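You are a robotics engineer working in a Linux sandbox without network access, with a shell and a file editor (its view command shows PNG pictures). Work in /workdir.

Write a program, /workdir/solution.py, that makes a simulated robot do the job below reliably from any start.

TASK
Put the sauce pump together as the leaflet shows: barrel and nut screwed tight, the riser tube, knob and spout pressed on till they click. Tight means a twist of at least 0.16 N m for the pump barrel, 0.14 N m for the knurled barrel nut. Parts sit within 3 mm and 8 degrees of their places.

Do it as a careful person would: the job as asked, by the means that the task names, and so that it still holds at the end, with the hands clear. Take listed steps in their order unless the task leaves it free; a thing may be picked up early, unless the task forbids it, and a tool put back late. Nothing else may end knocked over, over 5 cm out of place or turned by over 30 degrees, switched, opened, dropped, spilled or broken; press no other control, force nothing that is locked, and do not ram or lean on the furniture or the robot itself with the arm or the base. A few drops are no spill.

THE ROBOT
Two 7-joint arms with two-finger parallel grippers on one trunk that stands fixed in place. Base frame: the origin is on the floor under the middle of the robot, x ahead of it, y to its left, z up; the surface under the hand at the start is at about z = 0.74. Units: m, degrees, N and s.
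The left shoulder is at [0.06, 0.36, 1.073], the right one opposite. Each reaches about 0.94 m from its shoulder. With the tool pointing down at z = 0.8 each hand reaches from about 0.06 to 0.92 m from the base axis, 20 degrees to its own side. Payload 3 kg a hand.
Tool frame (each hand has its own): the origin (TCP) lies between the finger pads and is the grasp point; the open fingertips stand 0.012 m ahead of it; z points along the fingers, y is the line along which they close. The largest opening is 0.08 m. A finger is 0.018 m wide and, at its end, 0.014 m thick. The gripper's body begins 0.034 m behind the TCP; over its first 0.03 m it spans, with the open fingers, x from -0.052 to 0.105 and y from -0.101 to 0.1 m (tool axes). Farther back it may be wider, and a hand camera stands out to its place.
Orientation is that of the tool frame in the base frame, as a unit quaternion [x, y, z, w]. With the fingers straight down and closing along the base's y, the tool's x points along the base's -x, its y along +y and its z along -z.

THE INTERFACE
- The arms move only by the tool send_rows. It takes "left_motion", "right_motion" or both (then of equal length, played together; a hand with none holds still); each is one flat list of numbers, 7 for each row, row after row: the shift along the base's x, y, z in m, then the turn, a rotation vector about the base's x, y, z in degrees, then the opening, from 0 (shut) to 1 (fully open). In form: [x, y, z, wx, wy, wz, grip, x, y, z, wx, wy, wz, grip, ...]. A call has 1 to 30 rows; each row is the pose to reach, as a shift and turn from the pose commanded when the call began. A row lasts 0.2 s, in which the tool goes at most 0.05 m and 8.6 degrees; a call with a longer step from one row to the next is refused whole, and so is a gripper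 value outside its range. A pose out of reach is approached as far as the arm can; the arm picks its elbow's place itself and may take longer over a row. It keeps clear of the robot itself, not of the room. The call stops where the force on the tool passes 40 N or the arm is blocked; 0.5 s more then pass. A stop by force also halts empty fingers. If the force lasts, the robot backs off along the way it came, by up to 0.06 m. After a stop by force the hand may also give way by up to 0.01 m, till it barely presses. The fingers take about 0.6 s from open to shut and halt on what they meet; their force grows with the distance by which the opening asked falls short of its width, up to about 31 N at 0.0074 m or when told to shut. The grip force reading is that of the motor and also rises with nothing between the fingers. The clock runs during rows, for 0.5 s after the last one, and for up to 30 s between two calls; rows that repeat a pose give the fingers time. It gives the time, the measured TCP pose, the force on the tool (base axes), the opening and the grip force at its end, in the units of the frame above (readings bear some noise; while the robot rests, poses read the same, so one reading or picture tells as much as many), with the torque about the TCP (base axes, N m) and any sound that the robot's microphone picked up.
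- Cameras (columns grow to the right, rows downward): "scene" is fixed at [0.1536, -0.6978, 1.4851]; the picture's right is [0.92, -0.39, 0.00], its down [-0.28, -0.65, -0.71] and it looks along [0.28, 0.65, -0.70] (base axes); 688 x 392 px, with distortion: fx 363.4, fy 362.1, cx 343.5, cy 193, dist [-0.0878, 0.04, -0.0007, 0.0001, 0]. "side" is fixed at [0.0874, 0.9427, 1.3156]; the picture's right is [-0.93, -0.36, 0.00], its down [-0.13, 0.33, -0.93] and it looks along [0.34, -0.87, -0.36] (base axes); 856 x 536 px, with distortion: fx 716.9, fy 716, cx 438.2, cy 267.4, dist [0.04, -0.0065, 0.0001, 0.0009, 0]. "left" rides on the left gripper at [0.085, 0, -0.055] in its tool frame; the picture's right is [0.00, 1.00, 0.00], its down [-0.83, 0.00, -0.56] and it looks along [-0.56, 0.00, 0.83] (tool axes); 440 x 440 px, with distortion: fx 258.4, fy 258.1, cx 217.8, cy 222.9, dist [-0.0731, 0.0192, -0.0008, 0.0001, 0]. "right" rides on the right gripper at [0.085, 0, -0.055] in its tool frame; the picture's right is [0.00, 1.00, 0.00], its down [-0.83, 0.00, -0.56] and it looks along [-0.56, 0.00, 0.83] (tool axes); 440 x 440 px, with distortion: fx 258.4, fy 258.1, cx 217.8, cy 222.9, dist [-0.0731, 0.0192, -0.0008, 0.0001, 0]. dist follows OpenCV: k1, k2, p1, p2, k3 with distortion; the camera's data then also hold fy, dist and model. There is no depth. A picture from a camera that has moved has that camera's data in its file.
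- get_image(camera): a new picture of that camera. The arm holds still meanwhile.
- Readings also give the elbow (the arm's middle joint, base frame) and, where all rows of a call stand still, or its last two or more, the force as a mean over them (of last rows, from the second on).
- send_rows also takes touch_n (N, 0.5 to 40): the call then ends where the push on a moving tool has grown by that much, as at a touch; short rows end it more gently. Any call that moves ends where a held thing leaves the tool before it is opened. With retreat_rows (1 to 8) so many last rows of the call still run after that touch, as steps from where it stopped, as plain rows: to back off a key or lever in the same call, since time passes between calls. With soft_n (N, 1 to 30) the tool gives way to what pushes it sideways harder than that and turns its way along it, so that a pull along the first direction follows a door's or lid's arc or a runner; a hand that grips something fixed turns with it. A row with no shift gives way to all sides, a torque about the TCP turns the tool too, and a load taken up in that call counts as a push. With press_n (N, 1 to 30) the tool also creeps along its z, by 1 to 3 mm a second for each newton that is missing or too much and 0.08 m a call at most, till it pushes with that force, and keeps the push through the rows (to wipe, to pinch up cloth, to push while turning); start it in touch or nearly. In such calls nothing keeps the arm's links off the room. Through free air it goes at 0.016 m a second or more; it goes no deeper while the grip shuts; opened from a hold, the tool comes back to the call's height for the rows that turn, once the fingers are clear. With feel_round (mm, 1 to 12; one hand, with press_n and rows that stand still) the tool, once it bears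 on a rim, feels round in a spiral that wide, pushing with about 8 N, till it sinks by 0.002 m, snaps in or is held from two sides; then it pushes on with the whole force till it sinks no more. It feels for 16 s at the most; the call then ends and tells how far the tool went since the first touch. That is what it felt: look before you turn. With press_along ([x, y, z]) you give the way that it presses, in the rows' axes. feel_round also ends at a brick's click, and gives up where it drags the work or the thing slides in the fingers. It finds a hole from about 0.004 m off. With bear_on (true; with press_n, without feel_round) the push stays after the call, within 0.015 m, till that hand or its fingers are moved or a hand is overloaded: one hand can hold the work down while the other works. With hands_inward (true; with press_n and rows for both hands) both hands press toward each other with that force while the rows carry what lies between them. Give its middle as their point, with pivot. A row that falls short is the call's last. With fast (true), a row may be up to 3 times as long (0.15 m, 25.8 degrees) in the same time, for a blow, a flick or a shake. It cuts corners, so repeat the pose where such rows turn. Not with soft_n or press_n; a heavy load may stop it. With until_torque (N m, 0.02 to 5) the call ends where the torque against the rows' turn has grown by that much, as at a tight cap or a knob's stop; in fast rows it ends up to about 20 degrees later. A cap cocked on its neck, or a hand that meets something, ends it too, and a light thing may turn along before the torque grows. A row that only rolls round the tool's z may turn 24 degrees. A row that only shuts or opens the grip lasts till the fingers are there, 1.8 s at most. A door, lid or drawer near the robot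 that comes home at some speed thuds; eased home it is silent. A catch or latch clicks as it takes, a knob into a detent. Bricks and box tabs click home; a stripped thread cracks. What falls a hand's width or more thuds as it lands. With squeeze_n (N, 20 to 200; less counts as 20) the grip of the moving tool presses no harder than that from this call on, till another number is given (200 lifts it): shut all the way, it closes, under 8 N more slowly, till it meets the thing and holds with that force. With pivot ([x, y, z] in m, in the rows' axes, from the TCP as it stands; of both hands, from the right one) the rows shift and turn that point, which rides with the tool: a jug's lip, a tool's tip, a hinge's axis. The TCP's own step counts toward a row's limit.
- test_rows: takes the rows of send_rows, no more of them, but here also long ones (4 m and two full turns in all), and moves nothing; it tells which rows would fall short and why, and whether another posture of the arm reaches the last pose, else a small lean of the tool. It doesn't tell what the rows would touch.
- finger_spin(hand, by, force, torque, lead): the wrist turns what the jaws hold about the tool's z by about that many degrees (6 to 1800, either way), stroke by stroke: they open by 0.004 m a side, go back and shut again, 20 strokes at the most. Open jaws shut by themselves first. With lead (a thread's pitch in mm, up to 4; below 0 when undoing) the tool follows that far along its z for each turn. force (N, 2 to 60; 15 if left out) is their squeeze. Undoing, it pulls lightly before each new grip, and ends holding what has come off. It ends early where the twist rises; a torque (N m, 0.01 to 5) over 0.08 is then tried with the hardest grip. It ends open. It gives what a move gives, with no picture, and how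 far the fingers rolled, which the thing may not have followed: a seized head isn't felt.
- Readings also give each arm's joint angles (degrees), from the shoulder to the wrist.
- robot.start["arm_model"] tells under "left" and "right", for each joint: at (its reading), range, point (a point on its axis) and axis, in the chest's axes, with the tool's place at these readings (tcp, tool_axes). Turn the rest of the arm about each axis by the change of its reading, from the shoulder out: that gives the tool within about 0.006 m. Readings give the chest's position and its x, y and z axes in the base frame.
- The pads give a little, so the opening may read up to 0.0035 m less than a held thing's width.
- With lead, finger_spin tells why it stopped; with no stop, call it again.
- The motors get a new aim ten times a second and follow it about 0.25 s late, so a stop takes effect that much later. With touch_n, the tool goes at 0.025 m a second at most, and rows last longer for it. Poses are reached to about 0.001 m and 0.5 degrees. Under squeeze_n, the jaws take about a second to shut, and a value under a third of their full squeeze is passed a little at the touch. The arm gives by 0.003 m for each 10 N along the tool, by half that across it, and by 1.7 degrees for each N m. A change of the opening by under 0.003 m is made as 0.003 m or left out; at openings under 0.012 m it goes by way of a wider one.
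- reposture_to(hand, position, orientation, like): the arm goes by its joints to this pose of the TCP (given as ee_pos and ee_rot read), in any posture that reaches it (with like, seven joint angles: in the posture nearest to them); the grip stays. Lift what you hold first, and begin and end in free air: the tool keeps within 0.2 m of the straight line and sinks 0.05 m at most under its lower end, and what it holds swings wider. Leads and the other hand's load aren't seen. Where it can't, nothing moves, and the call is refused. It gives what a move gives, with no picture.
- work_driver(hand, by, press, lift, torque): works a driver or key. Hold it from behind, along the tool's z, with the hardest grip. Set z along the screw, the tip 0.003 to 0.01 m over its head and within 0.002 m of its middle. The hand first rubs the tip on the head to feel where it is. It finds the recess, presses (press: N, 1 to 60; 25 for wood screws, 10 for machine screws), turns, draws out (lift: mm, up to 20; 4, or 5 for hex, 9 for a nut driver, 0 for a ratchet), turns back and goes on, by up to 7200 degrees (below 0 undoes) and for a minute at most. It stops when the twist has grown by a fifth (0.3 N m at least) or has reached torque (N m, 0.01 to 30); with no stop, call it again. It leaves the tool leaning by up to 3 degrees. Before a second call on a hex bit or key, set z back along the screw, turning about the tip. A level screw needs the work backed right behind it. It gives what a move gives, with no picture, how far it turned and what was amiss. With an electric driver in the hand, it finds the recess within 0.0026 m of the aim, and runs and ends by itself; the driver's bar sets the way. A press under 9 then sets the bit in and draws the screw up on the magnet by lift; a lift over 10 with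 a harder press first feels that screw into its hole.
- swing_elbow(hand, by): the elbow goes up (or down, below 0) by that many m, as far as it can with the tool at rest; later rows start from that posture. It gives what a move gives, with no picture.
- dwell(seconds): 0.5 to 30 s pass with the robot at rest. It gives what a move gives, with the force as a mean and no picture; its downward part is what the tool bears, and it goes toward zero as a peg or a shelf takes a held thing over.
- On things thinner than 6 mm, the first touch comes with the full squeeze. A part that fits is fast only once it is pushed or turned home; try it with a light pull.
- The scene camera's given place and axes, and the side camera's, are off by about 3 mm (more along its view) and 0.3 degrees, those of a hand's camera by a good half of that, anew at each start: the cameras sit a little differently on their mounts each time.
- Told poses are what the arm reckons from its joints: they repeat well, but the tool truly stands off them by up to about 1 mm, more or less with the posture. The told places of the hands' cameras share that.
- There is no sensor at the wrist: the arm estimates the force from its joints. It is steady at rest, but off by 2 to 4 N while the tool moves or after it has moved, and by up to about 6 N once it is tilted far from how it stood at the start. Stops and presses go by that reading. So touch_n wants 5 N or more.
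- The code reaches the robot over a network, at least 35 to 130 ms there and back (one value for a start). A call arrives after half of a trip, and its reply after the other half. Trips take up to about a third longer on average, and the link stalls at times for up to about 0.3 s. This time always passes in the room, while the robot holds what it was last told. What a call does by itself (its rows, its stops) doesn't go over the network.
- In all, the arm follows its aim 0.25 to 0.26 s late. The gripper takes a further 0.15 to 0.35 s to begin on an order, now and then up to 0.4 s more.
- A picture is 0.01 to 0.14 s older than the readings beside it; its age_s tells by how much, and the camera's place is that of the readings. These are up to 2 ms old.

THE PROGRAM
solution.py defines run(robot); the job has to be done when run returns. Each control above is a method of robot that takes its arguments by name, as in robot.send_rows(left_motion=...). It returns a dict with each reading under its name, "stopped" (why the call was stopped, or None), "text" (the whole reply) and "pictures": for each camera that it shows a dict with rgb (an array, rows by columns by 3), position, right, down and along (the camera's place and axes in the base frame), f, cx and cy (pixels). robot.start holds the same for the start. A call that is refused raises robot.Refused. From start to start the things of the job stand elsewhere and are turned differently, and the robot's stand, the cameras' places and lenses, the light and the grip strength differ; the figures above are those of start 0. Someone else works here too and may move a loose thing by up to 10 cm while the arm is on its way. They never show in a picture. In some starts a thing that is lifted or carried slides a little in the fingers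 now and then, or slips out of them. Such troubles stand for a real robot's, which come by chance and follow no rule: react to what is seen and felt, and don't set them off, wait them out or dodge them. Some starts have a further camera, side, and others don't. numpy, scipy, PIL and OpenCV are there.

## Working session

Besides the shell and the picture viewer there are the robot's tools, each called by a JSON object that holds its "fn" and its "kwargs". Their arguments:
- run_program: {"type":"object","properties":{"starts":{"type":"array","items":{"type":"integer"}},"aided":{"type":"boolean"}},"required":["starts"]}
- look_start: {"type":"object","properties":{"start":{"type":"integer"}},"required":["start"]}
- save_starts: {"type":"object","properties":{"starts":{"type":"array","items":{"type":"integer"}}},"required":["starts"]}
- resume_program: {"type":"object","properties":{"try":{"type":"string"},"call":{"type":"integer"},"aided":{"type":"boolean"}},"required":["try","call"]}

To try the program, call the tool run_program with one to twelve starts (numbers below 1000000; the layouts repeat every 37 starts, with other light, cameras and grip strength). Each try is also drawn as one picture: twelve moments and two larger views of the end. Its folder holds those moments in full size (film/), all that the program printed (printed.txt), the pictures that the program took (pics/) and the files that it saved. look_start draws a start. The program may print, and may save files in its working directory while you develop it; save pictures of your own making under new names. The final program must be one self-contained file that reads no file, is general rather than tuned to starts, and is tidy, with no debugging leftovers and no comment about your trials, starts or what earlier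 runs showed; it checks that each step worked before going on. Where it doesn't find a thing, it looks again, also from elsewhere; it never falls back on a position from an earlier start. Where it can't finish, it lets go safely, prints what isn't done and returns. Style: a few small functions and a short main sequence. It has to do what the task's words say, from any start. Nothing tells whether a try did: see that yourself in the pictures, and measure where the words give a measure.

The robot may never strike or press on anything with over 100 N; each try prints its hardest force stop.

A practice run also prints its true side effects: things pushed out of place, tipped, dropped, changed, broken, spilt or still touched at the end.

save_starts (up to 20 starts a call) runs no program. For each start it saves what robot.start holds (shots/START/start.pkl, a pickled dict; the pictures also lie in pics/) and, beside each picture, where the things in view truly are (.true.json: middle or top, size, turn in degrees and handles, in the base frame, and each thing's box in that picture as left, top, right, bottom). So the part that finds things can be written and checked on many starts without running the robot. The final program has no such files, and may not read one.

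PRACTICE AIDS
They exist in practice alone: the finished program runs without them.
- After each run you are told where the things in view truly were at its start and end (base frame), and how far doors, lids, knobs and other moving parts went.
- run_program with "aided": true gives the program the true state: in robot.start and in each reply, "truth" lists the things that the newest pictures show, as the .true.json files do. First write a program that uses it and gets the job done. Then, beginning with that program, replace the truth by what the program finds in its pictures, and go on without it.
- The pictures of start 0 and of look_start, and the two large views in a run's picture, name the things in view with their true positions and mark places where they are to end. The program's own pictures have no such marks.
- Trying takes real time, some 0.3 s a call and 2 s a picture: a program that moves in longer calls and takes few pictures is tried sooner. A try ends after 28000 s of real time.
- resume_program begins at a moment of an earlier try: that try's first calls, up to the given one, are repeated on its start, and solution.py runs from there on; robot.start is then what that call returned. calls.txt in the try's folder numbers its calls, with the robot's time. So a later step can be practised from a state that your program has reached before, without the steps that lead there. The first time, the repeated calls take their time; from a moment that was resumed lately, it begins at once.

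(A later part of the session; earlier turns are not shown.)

```bash
cd /workdir; ls; ls src dev runs | head -120; wc -l src/*; cat src/00_head.py src/10_solids.py
```

```text
dev
old
pics
runs
shots
solution.py
src
start0
dev:
base0.py
d1.py
d2.py
d3.py
dims.py
ds.py
fing.pkl
fing.py
lib.py
mk.sh
pc.py
pk.py
rect.py
shapes0.py
sheet.py
truth.py
x1.py
x10.py
x11.py
x12.py
x13.py
x14.py
x15.py
x2.py
x3.py
x4.py
x5.py
x6.py
x7.py
x8.py
x9.py
x_base.py

runs:
002_start1
004_start0
005_start0
005_start1
005_start2
005_start29
005_start3
005_start37
005_start8
006_start0
007_start0
008_start0
009_start0
010_start0
011_start0
012_start0
013_start0
014_start0
015_start0
016_start0
017_start0
018_start0
019_start0
020_start0
021_start0
022_start0
023_start38
023_start39
023_start40
023_start41
023_start42
023_start43
023_start45
023_start47
023_start54
023_start57
023_start59
023_start65

src:
00_head.py
10_solids.py
20_parts.py
30_vision.py
35_search.py
   79 src/00_head.py
  210 src/10_solids.py
   56 src/20_parts.py
  134 src/30_vision.py
  143 src/35_search.py
  622 total
"""Assembles the sauce pump in the order of its leaflet.

Every part has a solid model. The hand cameras find a part by fitting the model's
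edges to their pictures; the same models serve to choose grasps that touch nothing else.
Poses are 4 x 4 matrices in the base frame, in metres.
"""
import collections
import itertools

import cv2
import numpy as np
from scipy.spatial import cKDTree
from scipy.spatial.transform import Rotation

MM = 0.001
TABLE_Z = 0.74
HANDS = ("left", "right")
RANDOM = np.random.default_rng(0)


class Trouble(Exception):
    """A step could not be done."""


# ---------------------------------------------------------------- poses

def shift(x=0.0, y=0.0, z=0.0):
    pose = np.eye(4)
    pose[:3, 3] = x, y, z
    return pose


def turn(x=0.0, y=0.0, z=0.0):
    """The turn by a rotation vector in degrees."""
    pose = np.eye(4)
    pose[:3, :3] = cv2.Rodrigues(np.radians([x, y, z]))[0]
    return pose


def inverse(pose):
    return np.linalg.inv(pose)


def carry(pose, points):
    return np.asarray(points) @ pose[:3, :3].T + pose[:3, 3]


def rotation_vector(pose):
    return Rotation.from_matrix(pose[:3, :3]).as_rotvec(degrees=True)


def unit(v):
    return v / (np.linalg.norm(v, axis=-1, keepdims=True) + 1e-12)


def angle(a, b):
    return np.degrees(np.arccos(np.clip(unit(np.asarray(a, float)) @ unit(np.asarray(b, float)), -1, 1)))


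def swing(a, b):
    """The shortest turn that takes direction a to direction b."""
    axis = np.cross(a, b)
    if np.linalg.norm(axis) < 1e-9:
        axis = np.cross(a, [0.6, 0.8, 0.01])
    return turn(*unit(axis) * angle(a, b))


def about(point, motion):
    """The motion, taken about the point instead of the origin."""
    return shift(*point) @ motion @ shift(*-np.asarray(point))


def heading(pose):
    return np.degrees(np.arctan2(pose[1, 0], pose[0, 0]))


UP = np.array([0.0, 0.0, 1.0])
DOWN = turn(y=180)



# ---------------------------------------------------------------- solids
# An edge is a row of point, tangent and bulge. A crease has no bulge; the flank of something
# round lies on its axis and is seen that far to the side of it.

def circle(radius, z, centre=(0, 0), spacing=2 * MM):
    a = np.linspace(0, 2 * np.pi, max(10, int(2 * np.pi * radius / spacing)), endpoint=False)
    c, s = np.cos(a), np.sin(a)
    return np.c_[centre[0] + radius * c, centre[1] + radius * s, z + 0 * a, -s, c, 0 * a, 0 * a]


def segment(a, b, spacing=2 * MM):
    a, b = np.asarray(a, float), np.asarray(b, float)
    count = max(1, int(np.linalg.norm(b - a) / spacing))
    share = (np.arange(count)[:, None] + 0.5) / count
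    return np.c_[a + share * (b - a), np.tile(unit(b - a), (count, 1)), np.zeros(count)]


def flanks(axis, radius):
    """The two edges of something round about that axis."""
    return np.vstack([np.c_[axis[:, :6], np.broadcast_to(side * radius, len(axis))] for side in (1, -1)])


def carry_edges(pose, edges):
    return np.c_[carry(pose, edges[:, :3]), edges[:, 3:6] @ pose[:3, :3].T, edges[:, 6]]


def within_planes(start, way, low, high):
    """The stretch of each ray that lies between two planes."""
    way = np.where(abs(way) < 1e-9, 1e-9, way)
    a, b = (low - start) / way, (high - start) / way
    return np.minimum(a, b), np.maximum(a, b)


def within_cylinder(start, way, radius):
    """The stretch of each ray that lies in an upright, endless cylinder."""
    a = (way ** 2).sum(1) + 1e-12
    middle = -(start * way).sum(1) / a
    half = np.sqrt(np.maximum(middle ** 2 - ((start ** 2).sum(1) - radius ** 2) / a, 0))
    return middle - half, middle + half


class Solid:
    """A box or cylinder with upright holes, in its own frame. Subclasses take millimetres."""
    frame, holes, radius, edges = np.eye(4), (), None, np.zeros((0, 7))

    def at(self, x=0, y=0, z=0, turned=np.eye(4)):
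        self.frame = shift(x * MM, y * MM, z * MM) @ turned
        return self

    def hides(self, start, way, reach):
        """Which rays pass through the material."""
        inset = 0.25 * MM
        near, far = within_planes(start, way, self.low + inset, self.high - inset)
        near, far = np.maximum(near.max(1), 0), np.minimum(far.min(1), reach)
        if self.radius:
            enter, leave = within_cylinder(start[:, :2], way[:, :2], self.radius - inset)
            near, far = np.maximum(near, enter), np.minimum(far, leave)
        length = far - near
        for x, y, r in self.holes:
            enter, leave = within_cylinder(start[:, :2] - (x, y), way[:, :2], r + inset)
            length = length - np.maximum(np.minimum(far, leave) - np.maximum(near, enter), 0)
        return length > 1e-5

    def distance(self, points):
        """Distance from the material, below zero inside it."""
        gap = np.maximum(self.low - points, points - self.high)
        if self.radius:
            gap = np.c_[np.hypot(points[:, 0], points[:, 1]) - self.high[0], gap[:, 2]]
        for x, y, r in self.holes:
            gap[:, 0] = np.maximum(gap[:, 0], r - np.hypot(points[:, 0] - x, points[:, 1] - y))
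        return np.linalg.norm(np.maximum(gap, 0), axis=1) + np.minimum(gap.max(1), 0)

    def outline(self, eye, up):
        """The edges where that eye sees them, but for flanks that face the ground and merge with it."""
        points, tangents, bulge = self.edges[:, :3], self.edges[:, 3:6], self.edges[:, 6:]
        aside = np.cross(tangents, eye - points)
        ratio = np.clip(bulge / (np.linalg.norm(aside, axis=1, keepdims=True) + 1e-9), -1, 1)
        aside = unit(aside)
        out = bulge * (aside * np.sqrt(1 - ratio ** 2) + ratio * np.cross(aside, tangents))
        return np.c_[points + out, tangents, 0 * bulge][(abs(ratio[:, 0]) < 1) & (out @ up > -0.15 * abs(bulge[:, 0]) - 0.9 * MM)]

    def skin(self, spacing):
        """Points all over the surface."""
        axes = [np.linspace(a, b, int(np.ceil((b - a) / spacing)) + 1) for a, b in zip(self.low, self.high)]
        grid = np.stack(np.meshgrid(*axes), -1).reshape(-1, 3)
        points = grid[((grid == self.low) | (grid == self.high)).any(1)]
        if self.radius:
            points[:, :2] /= np.maximum(np.hypot(*points[:, :2].T) / self.high[0], 1)[:, None]
        return carry(self.frame, points)


class Box(Solid):
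    def __init__(self, low, high, holes=(), corner=0, spacing=2, drawn=True):
        self.low, self.high, self.holes = np.array(low) * MM, np.array(high) * MM, np.array(holes) * MM
        self.corners = np.array(list(itertools.product(*zip(self.low, self.high))))
        edges = [circle(r, z, (x, y)) for x, y, r in self.holes for z in (self.low[2], self.high[2])]
        for axis, i, j in itertools.product(range(2 if corner else 3), range(2), range(2)) if drawn else ():
            a, b = (np.where(np.roll([end, i, j], axis), self.high, self.low) for end in (0, 1))
            edges.append(segment(a + np.eye(3)[axis] * corner * MM, b - np.eye(3)[axis] * corner * MM, spacing * MM))
        self.edges = np.vstack([self.edges, *edges])


class Tube(Solid):
    """A cylinder or cone from z0 to z1; rims tells which of its ends show as edges."""

    def __init__(self, radius, z0, z1, bore=0, top=None, rims=(0, 1)):
        radii, ends = np.array([radius, top or radius]) * MM, np.array([z0, z1]) * MM
        self.radius, self.holes = radii.min(), [(0, 0, bore * MM)] if bore else ()
        self.low, self.high = np.r_[-radii.max(), -radii.max(), ends[0]], np.r_[radii.max(), radii.max(), ends[1]]
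        self.corners = np.vstack([circle(r, z)[:, :3] for r, z in zip(radii, ends)])
        axis = segment(UP * ends[0], UP * ends[1])
        sides = [] if top else [flanks(axis, self.radius)]
        self.edges = np.vstack(sides + [circle(r, ends[i]) for i in rims for r in (radii[i], bore * MM) if r])


def pipe(a, b, radius, rims=()):
    """A rod between two points."""
    way = np.subtract(b, a)
    return Tube(radius, 0, np.linalg.norm(way), rims=rims).at(*a, swing(UP, way))


class Ball(Tube):
    """A mirror ball. Its rim mirrors the ground; what shows is the mirrored room, like a smaller ball a little higher up."""

    def __init__(self, radius):
        super().__init__(radius, 0, 2 * radius)
        self.edges = circle(self.radius, 1.3 * self.radius)
        self.edges[:, :2], self.edges[:, 6] = 0, 0.77 * self.radius

    def hides(self, start, way, reach):
        return np.zeros(len(start), bool)

    def distance(self, points):
        return np.linalg.norm(points - UP * self.radius, axis=1) - self.radius

    def outline(self, eye, up):
        centre = self.edges[0, :3]
        return carry_edges(shift(*centre) @ swing(UP, eye - centre), circle(self.edges[0, 6], 0, spacing=MM))


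class Coil(Tube):
    def __init__(self, radius, wire, height, turns):
        super().__init__(radius, 0, height)
        a, middle = np.linspace(0, 2 * np.pi * turns, 20 * turns), (radius - wire) * MM
        path = np.c_[middle * np.cos(a), middle * np.sin(a), np.linspace(wire, height - wire, len(a)) * MM]
        windings = [np.c_[path, unit(np.gradient(path, axis=0)), 0 * a], circle(middle, path[0, 2]), circle(middle, path[-1, 2])]
        self.edges = flanks(np.vstack(windings), wire * MM)

    def hides(self, start, way, reach):
        return np.zeros(len(start), bool)


class Drawing(Box):
    """A box that is known by the lines on it rather than by its own edges."""

    def __init__(self, low, high, lines, spacing):
        super().__init__(low, high, drawn=False)
        self.edges = np.vstack([segment(np.array(a) * MM, np.array(b) * MM, spacing * MM) for a, b in lines])


def hidden(points, eye, bodies):
    """Which points the bodies, as (solids, pose) pairs, hide from the eye."""
    reach = np.linalg.norm(eye - points, axis=1)
    way, covered = (eye - points) / reach[:, None], np.zeros(len(points), bool)
    for solids, pose in bodies:
        for solid in solids:
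            back = inverse(pose @ solid.frame)
            covered |= solid.hides(carry(back, points), way @ back[:3, :3].T, reach)
    return covered


def gaps(points, bodies):
    """How far each point is from the nearest of the bodies."""
    nearest = np.ones(len(points))
    for solids, pose in bodies:
        for solid in solids:
            local = carry(inverse(pose @ solid.frame), points)
            near = ((local > solid.low - 0.03) & (local < solid.high + 0.03)).all(1)
            if near.any():
                nearest[near] = np.minimum(nearest[near], solid.distance(local[near]))
    return np.minimum(nearest, 0.03)


def outline_of(solids, pose, eye):
    frames = [pose @ solid.frame for solid in solids]
    return np.vstack([carry_edges(frame, solid.outline(carry(inverse(frame), eye), frame[2, :3])) for solid, frame in zip(solids, frames)])


def skin_of(solids, spacing):
    return np.vstack([solid.skin(spacing) for solid in solids])


def sparse(points, count):
    """So many of the points, as far from each other as can be."""
    chosen, distance = [], np.linalg.norm(points - points.mean(0), axis=1)
    for _ in range(count):
        chosen.append(points[distance.argmax()])
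        distance = np.minimum(distance if len(chosen) > 1 else 1, np.linalg.norm(points - chosen[-1], axis=1))
    return np.array(chosen)


def corners_of(solids):
    return np.vstack([carry(solid.frame, solid.corners) for solid in solids])


def middle_of(solids):
    corners = corners_of(solids)
    return (corners.min(0) + corners.max(0)) / 2
```

```bash
cd /workdir; cat src/20_parts.py src/30_vision.py
```

```text
# ---------------------------------------------------------------- the things, in millimetres, each from the middle of its foot

SOCKET_GAP = 66.3
SLAB = ((-155, -110, 0), (155, 110, 12.5))
LEAFLET_GRID = ([((0, y, 14.5), (0, y, 275.5)) for y in range(-200, 201, 80)]
                + [((0, -200, z), (0, 200, z)) for z in (6, 14.5, 101.5, 188.5, 275.5)])
SHAPES = {
    "table": [Box((-1000, -1000, -100), (1000, 1000, 0), drawn=False)],
    "barrel board": [Box(*SLAB, spacing=4), Tube(7.7, 13, 21, 4.8, rims=(1,)).at(-115, 0), Tube(7.7, 13, 21, 4.8, rims=(1,)).at(-115, -70),
                     Tube(18.4, 13, 20.5, rims=(1,)).at(-110, 68), Tube(15.3, 20.5, 24, rims=(1,)).at(-110, 68),
                     Tube(10.9, 13, 27, rims=(1,)).at(-19.5, -50), Tube(15.2, 13, 27, rims=(1,)).at(100, 60),
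                     Tube(15.8, 13, 35, 11.6, rims=(1,)).at(100, -50)],
    "lid board": [Box(*SLAB, spacing=4), Tube(5, 13, 21, rims=(1,)).at(-85, -75), Tube(5.5, 13, 24, rims=(1,)).at(0, -75),
                  Box((60, -63, 13), (140, -57, 25)), Box((60, 56, 13), (140, 62, 25))],
    "leaflet": [Drawing((0, -210, 0), (60, 210, 308), LEAFLET_GRID, 6).at(turned=turn(y=30))],
    "print": [Box((0, -210, 22), (1, 210, 308), drawn=False).at(turned=turn(y=30))],
    "block": [Box((-50, -99.2, 0), (50, 50.8, 5.5), corner=12), Box((-8.8, -49, 5.5), (8.8, -26, 23.3)),
              Tube(26.8, 5.5, 28.5, 12.7), Tube(26.8, 28.5, 48, 22.1, rims=(1,)),
              Tube(17, 5.5, 27.5, 9.8).at(y=-SOCKET_GAP), Tube(17, 27.5, 48, 12.7, rims=(1,)).at(y=-SOCKET_GAP)],
    "large ball": [Ball(11)],
    "small ball": [Ball(8)],
    "seal": [Tube(20.2, 0, 5.6, 17.3)],
    "barrel": [Tube(19.9, 0, 70, 16.8, rims=(0,)), Tube(25.9, 70, 73, 16.8), Tube(20, 73, 89, 16.8)],
    "riser": [Tube(10.9, 0, 76), Tube(15.9, 76, 79.5), Tube(10.9, 79.5, 125), Tube(6.8, 125, 137, 4.7)],
    "lid": [Box((-48.2, -104.2, 0), (48.2, 45.8, 2.5), [(0, 0, 20.8), (0, -SOCKET_GAP, 11.8)]),
            Box((-50.7, -104.2, 0), (-48.2, 45.8, 13.7)), Box((48.2, -104.2, 0), (50.7, 45.8, 13.7))],
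    "spring": [Coil(16, 1.2, 55, 7)],
    "plunger": [Tube(16.4, 0, 12.3), Tube(6.9, 12.3, 96), Tube(3.9, 96, 107.5)],
    "nut": [Tube(24.8, 0, 18, 7.4)],
    "yellow collar": [Tube(14.9, 0, 12, 7.5)],
    "green collar": [Tube(14.9, 0, 12, 7.5)],
    "knob": [Tube(18.9, 0, 18), Tube(18.9, 18, 24, top=13, rims=(1,))],
    "spout": [Tube(11.9, 0, 24, 7.8, rims=(0,)), Tube(11.9, 24, 28, top=8), pipe((-11, 0, 20.1), (-73, 0, 28.8), 5.6),
              pipe((-73, 0, 28.8), (-84, 0, 21.7), 5.6), pipe((-84, 0, 21.7), (-84.5, 0, 6.7), 5.6, rims=(1,))],
}
LEVELS = (0, 13, 22)
COLOURS = {"seal": "red", "knob": "black", "yellow collar": "yellow", "green collar": "green"}
ROLLS = collections.defaultdict(lambda: (0, 0, 45, 80, 90, 100, 180), {
    "block": (0,), "large ball": (0,), "small ball": (0,), "lid": (0, 0, 15, -15, 180), "spout": range(0, 360, 30)})

CAMERA = shift(0.085, 0, -0.055) @ turn(y=-34.24) @ turn(z=90)
PAD_LINES = [((9.3, 1, 9.13), (9.3, 12.3, 9.13)), ((9.3, 2, -5.72), (9.3, 7.5, -5.72)), ((9.3, 9.12, -4.7), (9.17, 9.12, 7.9)),
             ((9.3, 14, -4.7), (9.12, 14, 7.9)), ((-8.1, 1.5, -5.79), (-8.1, 7, -5.79)), ((-7, 8.2, -5.72), (8.3, 8.2, -5.72))]
PAD_EDGES = [Drawing((0, 0, 0), (0, 0, 0), [[(x, side * (40 + y), z) for x, y, z in line] for line in PAD_LINES for side in (1, -1)], 1)]
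PALM = [Box((-21, -102, -66), (21, 102, -34)), Box((-31, -102, -100), (31, 102, -66)), Box((-52, -17, -83), (-21, 17, -43)),
        Box((68, -15, -88), (108, 15, -48)), Box((21, -15, -100), (90, 15, -75)), Tube(45, -260, -100), Box((-25, 0, -150), (25, 90, -110))]


def fingers(width, extra=0):
    """The fingers in the tool frame at that opening, grown by extra millimetres."""
    inner = width / MM / 2
    steps = ((9, 0, 14, -6, 12), (10.5, 3, 19, -18, -6), (10.5, 7, 26, -34, -18))
    return [Box((-x - extra, inner + near - extra, z0 - extra), (x + extra, inner + far + extra, z1 + extra), drawn=False).at(turned=turn(z=side))
            for x, near, far, z0, z1 in steps for side in (0, 180)]


# ---------------------------------------------------------------- seeing

def edge_points(image):
    """Sub-pixel places, normals and strengths of a colour picture's edges."""
    smooth = cv2.GaussianBlur(np.sqrt(image + 20) * 22, (0, 0), 0.8)
    gx, gy = (cv2.Scharr(smooth, cv2.CV_32F, dx, 1 - dx) / 32 for dx in (1, 0))
    a, b = (gx * gx - gy * gy).mean(2), 2 * (gx * gy).mean(2)
    strength, direction = np.sqrt(np.hypot(a, b)), np.arctan2(b, a) / 2
    nx, ny = np.cos(direction), np.sin(direction)
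    v, u = np.indices(strength.shape, np.float32)
    ahead, behind = (cv2.remap(strength, u + s * nx, v + s * ny, cv2.INTER_CUBIC) for s in (1, -1))
    floor = max(1.2, 3 * np.percentile(strength, 35))
    peak = (strength > floor) & (strength >= ahead) & (strength > behind)
    offset = (ahead - behind)[peak] / (2 * (2 * strength - ahead - behind)[peak])
    normals = np.c_[nx[peak], ny[peak]]
    return np.c_[u[peak], v[peak]] + offset[:, None] * normals, normals, np.minimum(strength[peak] / (2 * floor), 1)


def doubled(normals):
    """Directions with twice the angle, so that opposite ones are alike."""
    return np.stack([normals[..., 0] ** 2 - normals[..., 1] ** 2, 2 * normals[..., 0] * normals[..., 1]], -1)


class Picture:
    """An undistorted picture with its edges and the camera's pose; blockers are bodies in its way."""
    TWIST = 3.0

    def __init__(self, data, pose, blockers=()):
        self.pose, self.blockers = pose, list(blockers)
        self.focal, self.centre = data["f"], np.array([data["cx"], data["cy"]])
        lens = np.array([[data["f"], 0, data["cx"]], [0, data.get("fy", data["f"]), data["cy"]], [0, 0, 1]])
        ideal = np.array([[data["f"], 0, data["cx"]], [0, data["f"], data["cy"]], [0, 0, 1]])
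        self.size = np.array(data["rgb"].shape[1::-1])
        maps = cv2.initUndistortRectifyMap(lens, np.array(data.get("dist", np.zeros(5)), float), None, ideal, tuple(self.size), cv2.CV_32FC1)
        self.image = cv2.remap(data["rgb"].astype(np.float32), *maps, cv2.INTER_CUBIC, borderMode=cv2.BORDER_REPLICATE).clip(0, 255)
        self.points, self.normals, self.strengths = edge_points(self.image)
        self.tree = cKDTree(np.c_[self.points, self.TWIST * doubled(self.normals)])

    def project(self, points):
        local = carry(inverse(self.pose), points)
        return self.focal * local[..., :2] / np.maximum(local[..., 2:], 1e-3) + self.centre

    def shows(self, pixels, margin=3):
        return ((pixels > margin) & (pixels < self.size - 1 - margin)).all(-1)

    def sample(self, layer, points):
        """What a layer over the picture holds where the points are seen, and which of them are in the picture."""
        pixels = self.project(points)
        u, v = np.clip(pixels.round(), 0, self.size - 1).astype(int).T
        return layer[v, u], self.shows(pixels)

    def draw(self, edges):
        """Pixels and picture normals of edges."""
        pixels = self.project(edges[:, :3])
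        along = unit(self.project(edges[:, :3] + 1e-4 * edges[:, 3:6]) - pixels)
        return pixels, along[:, ::-1] * (1, -1)

    def edges_of(self, solids, pose, others=()):
        """The edges of a body that this picture should show."""
        eye = self.pose[:3, 3]
        edges = outline_of(solids, pose, eye)
        edges = edges[self.shows(self.project(edges[:, :3]))]
        return edges[~hidden(edges[:, :3], eye, [(solids, pose), *self.blockers, *others])]

    def cover(self, bodies):
        """The pixels that bodies take up."""
        mask = np.zeros(self.size[::-1], np.uint8)
        for solids, pose in bodies:
            for solid in solids:
                points = carry(pose, solid.skin(10 * MM))
                pixels = self.project(points[carry(inverse(self.pose), points)[:, 2] > 0.02])
                if len(pixels) > 2:
                    cv2.fillConvexPoly(mask, cv2.convexHull(pixels.round().astype(np.int32)), 1)
        return mask

    def colour(self, name):
        """The pixels of that colour, with the bright, pale parts of the picture taken as white."""
        image = cv2.GaussianBlur(self.image, (0, 0), 1) + 4
        pale = image[image[..., 2] < 1.15 * image[..., 0]]
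        r, g, b = cv2.split(image / np.median(pale[pale.sum(1) >= np.percentile(pale.sum(1), 65)], 0))
        return {"blue": (b > 1.18 * g) & (b > 1.3 * r), "red": (r > 1.2 * g) & (b > 0.85 * g), "yellow": (b < 0.78 * g) & (r > 0.9 * g) & (g > 0.45),
                "green": (r < 0.85 * g) & (b < g), "black": (b < 1.3 * r) & (r < 1.15 * g) & (r + g + b < 1.6)}[name]

    def match(self, edges, reach):
        """For each model edge: its normal, how far along it the nearest like edge lies, and a weight."""
        pixels, normals = self.draw(edges)
        _, nearest = self.tree.query(np.c_[pixels, self.TWIST * doubled(normals)])
        offset = self.points[nearest] - pixels
        across = (offset * normals).sum(1)
        aside = np.maximum(np.sqrt(np.maximum((offset ** 2).sum(1) - across ** 2, 0)) - 1, 0)
        skew = 1 - (self.normals[nearest] * normals).sum(1) ** 2
        weight = self.strengths[nearest] * np.exp(-(across ** 2 + aside ** 2) / (2 * reach ** 2) - skew / 0.1)
        return normals, across, weight

    def slopes(self, points, normals):
        """Pixels along the normal for each metre that a point moves."""
        local = carry(inverse(self.pose), points)
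        depth = local[:, 2:]
        return self.focal / depth * np.c_[normals, -(normals * local[:, :2]).sum(1, keepdims=True) / depth] @ self.pose[:3, :3].T


def nudge(step):
    return shift(*step[:3]) @ turn(*np.degrees(step[3:]))


def leeway(sideways, up, tilt, spin):
    """How far a pose may be off, from millimetres and degrees."""
    return np.r_[np.array([sideways, sideways, up]) * MM, np.radians([tilt, tilt, spin])]


def fit(solids, guess, pictures, slack, others=(), reaches=(4, 4, 3, 2, 2, 1.5, 1, 1, 0.7, 0.7)):
    """Moves a model till its edges lie on those of the pictures; gives the pose and the share of edges that do."""
    middle = carry(guess, middle_of(solids))
    pose, total = guess, np.zeros(6)
    for index, reach in enumerate(reaches):
        if index % 3 == 0:
            own = [carry_edges(inverse(pose), picture.edges_of(solids, pose, others)) for picture in pictures]
        stiffness, pull = np.diag(slack ** -2), -total / slack ** 2
        for picture, edges in zip(pictures, own):
            edges = carry_edges(pose, edges)
            normals, across, weight = picture.match(edges, reach)
            slope = picture.slopes(edges[:, :3], normals)
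            rows = np.c_[slope, np.cross(edges[:, :3] - middle - total[:3], slope)]
            stiffness, pull = stiffness + 0.3 * (rows.T * weight) @ rows, pull + 0.3 * (rows.T * weight) @ across
        step = np.linalg.solve(stiffness, pull)
        pose, total = about(middle + total[:3], nudge(step)) @ pose, total + step
    return pose, agreement(solids, pose, pictures, others)


def agreement(solids, pose, pictures, others=()):
    weights = np.concatenate([picture.match(picture.edges_of(solids, pose, others), 0.8)[2] for picture in pictures])
    return weights.sum() / (len(weights) + 10)
```

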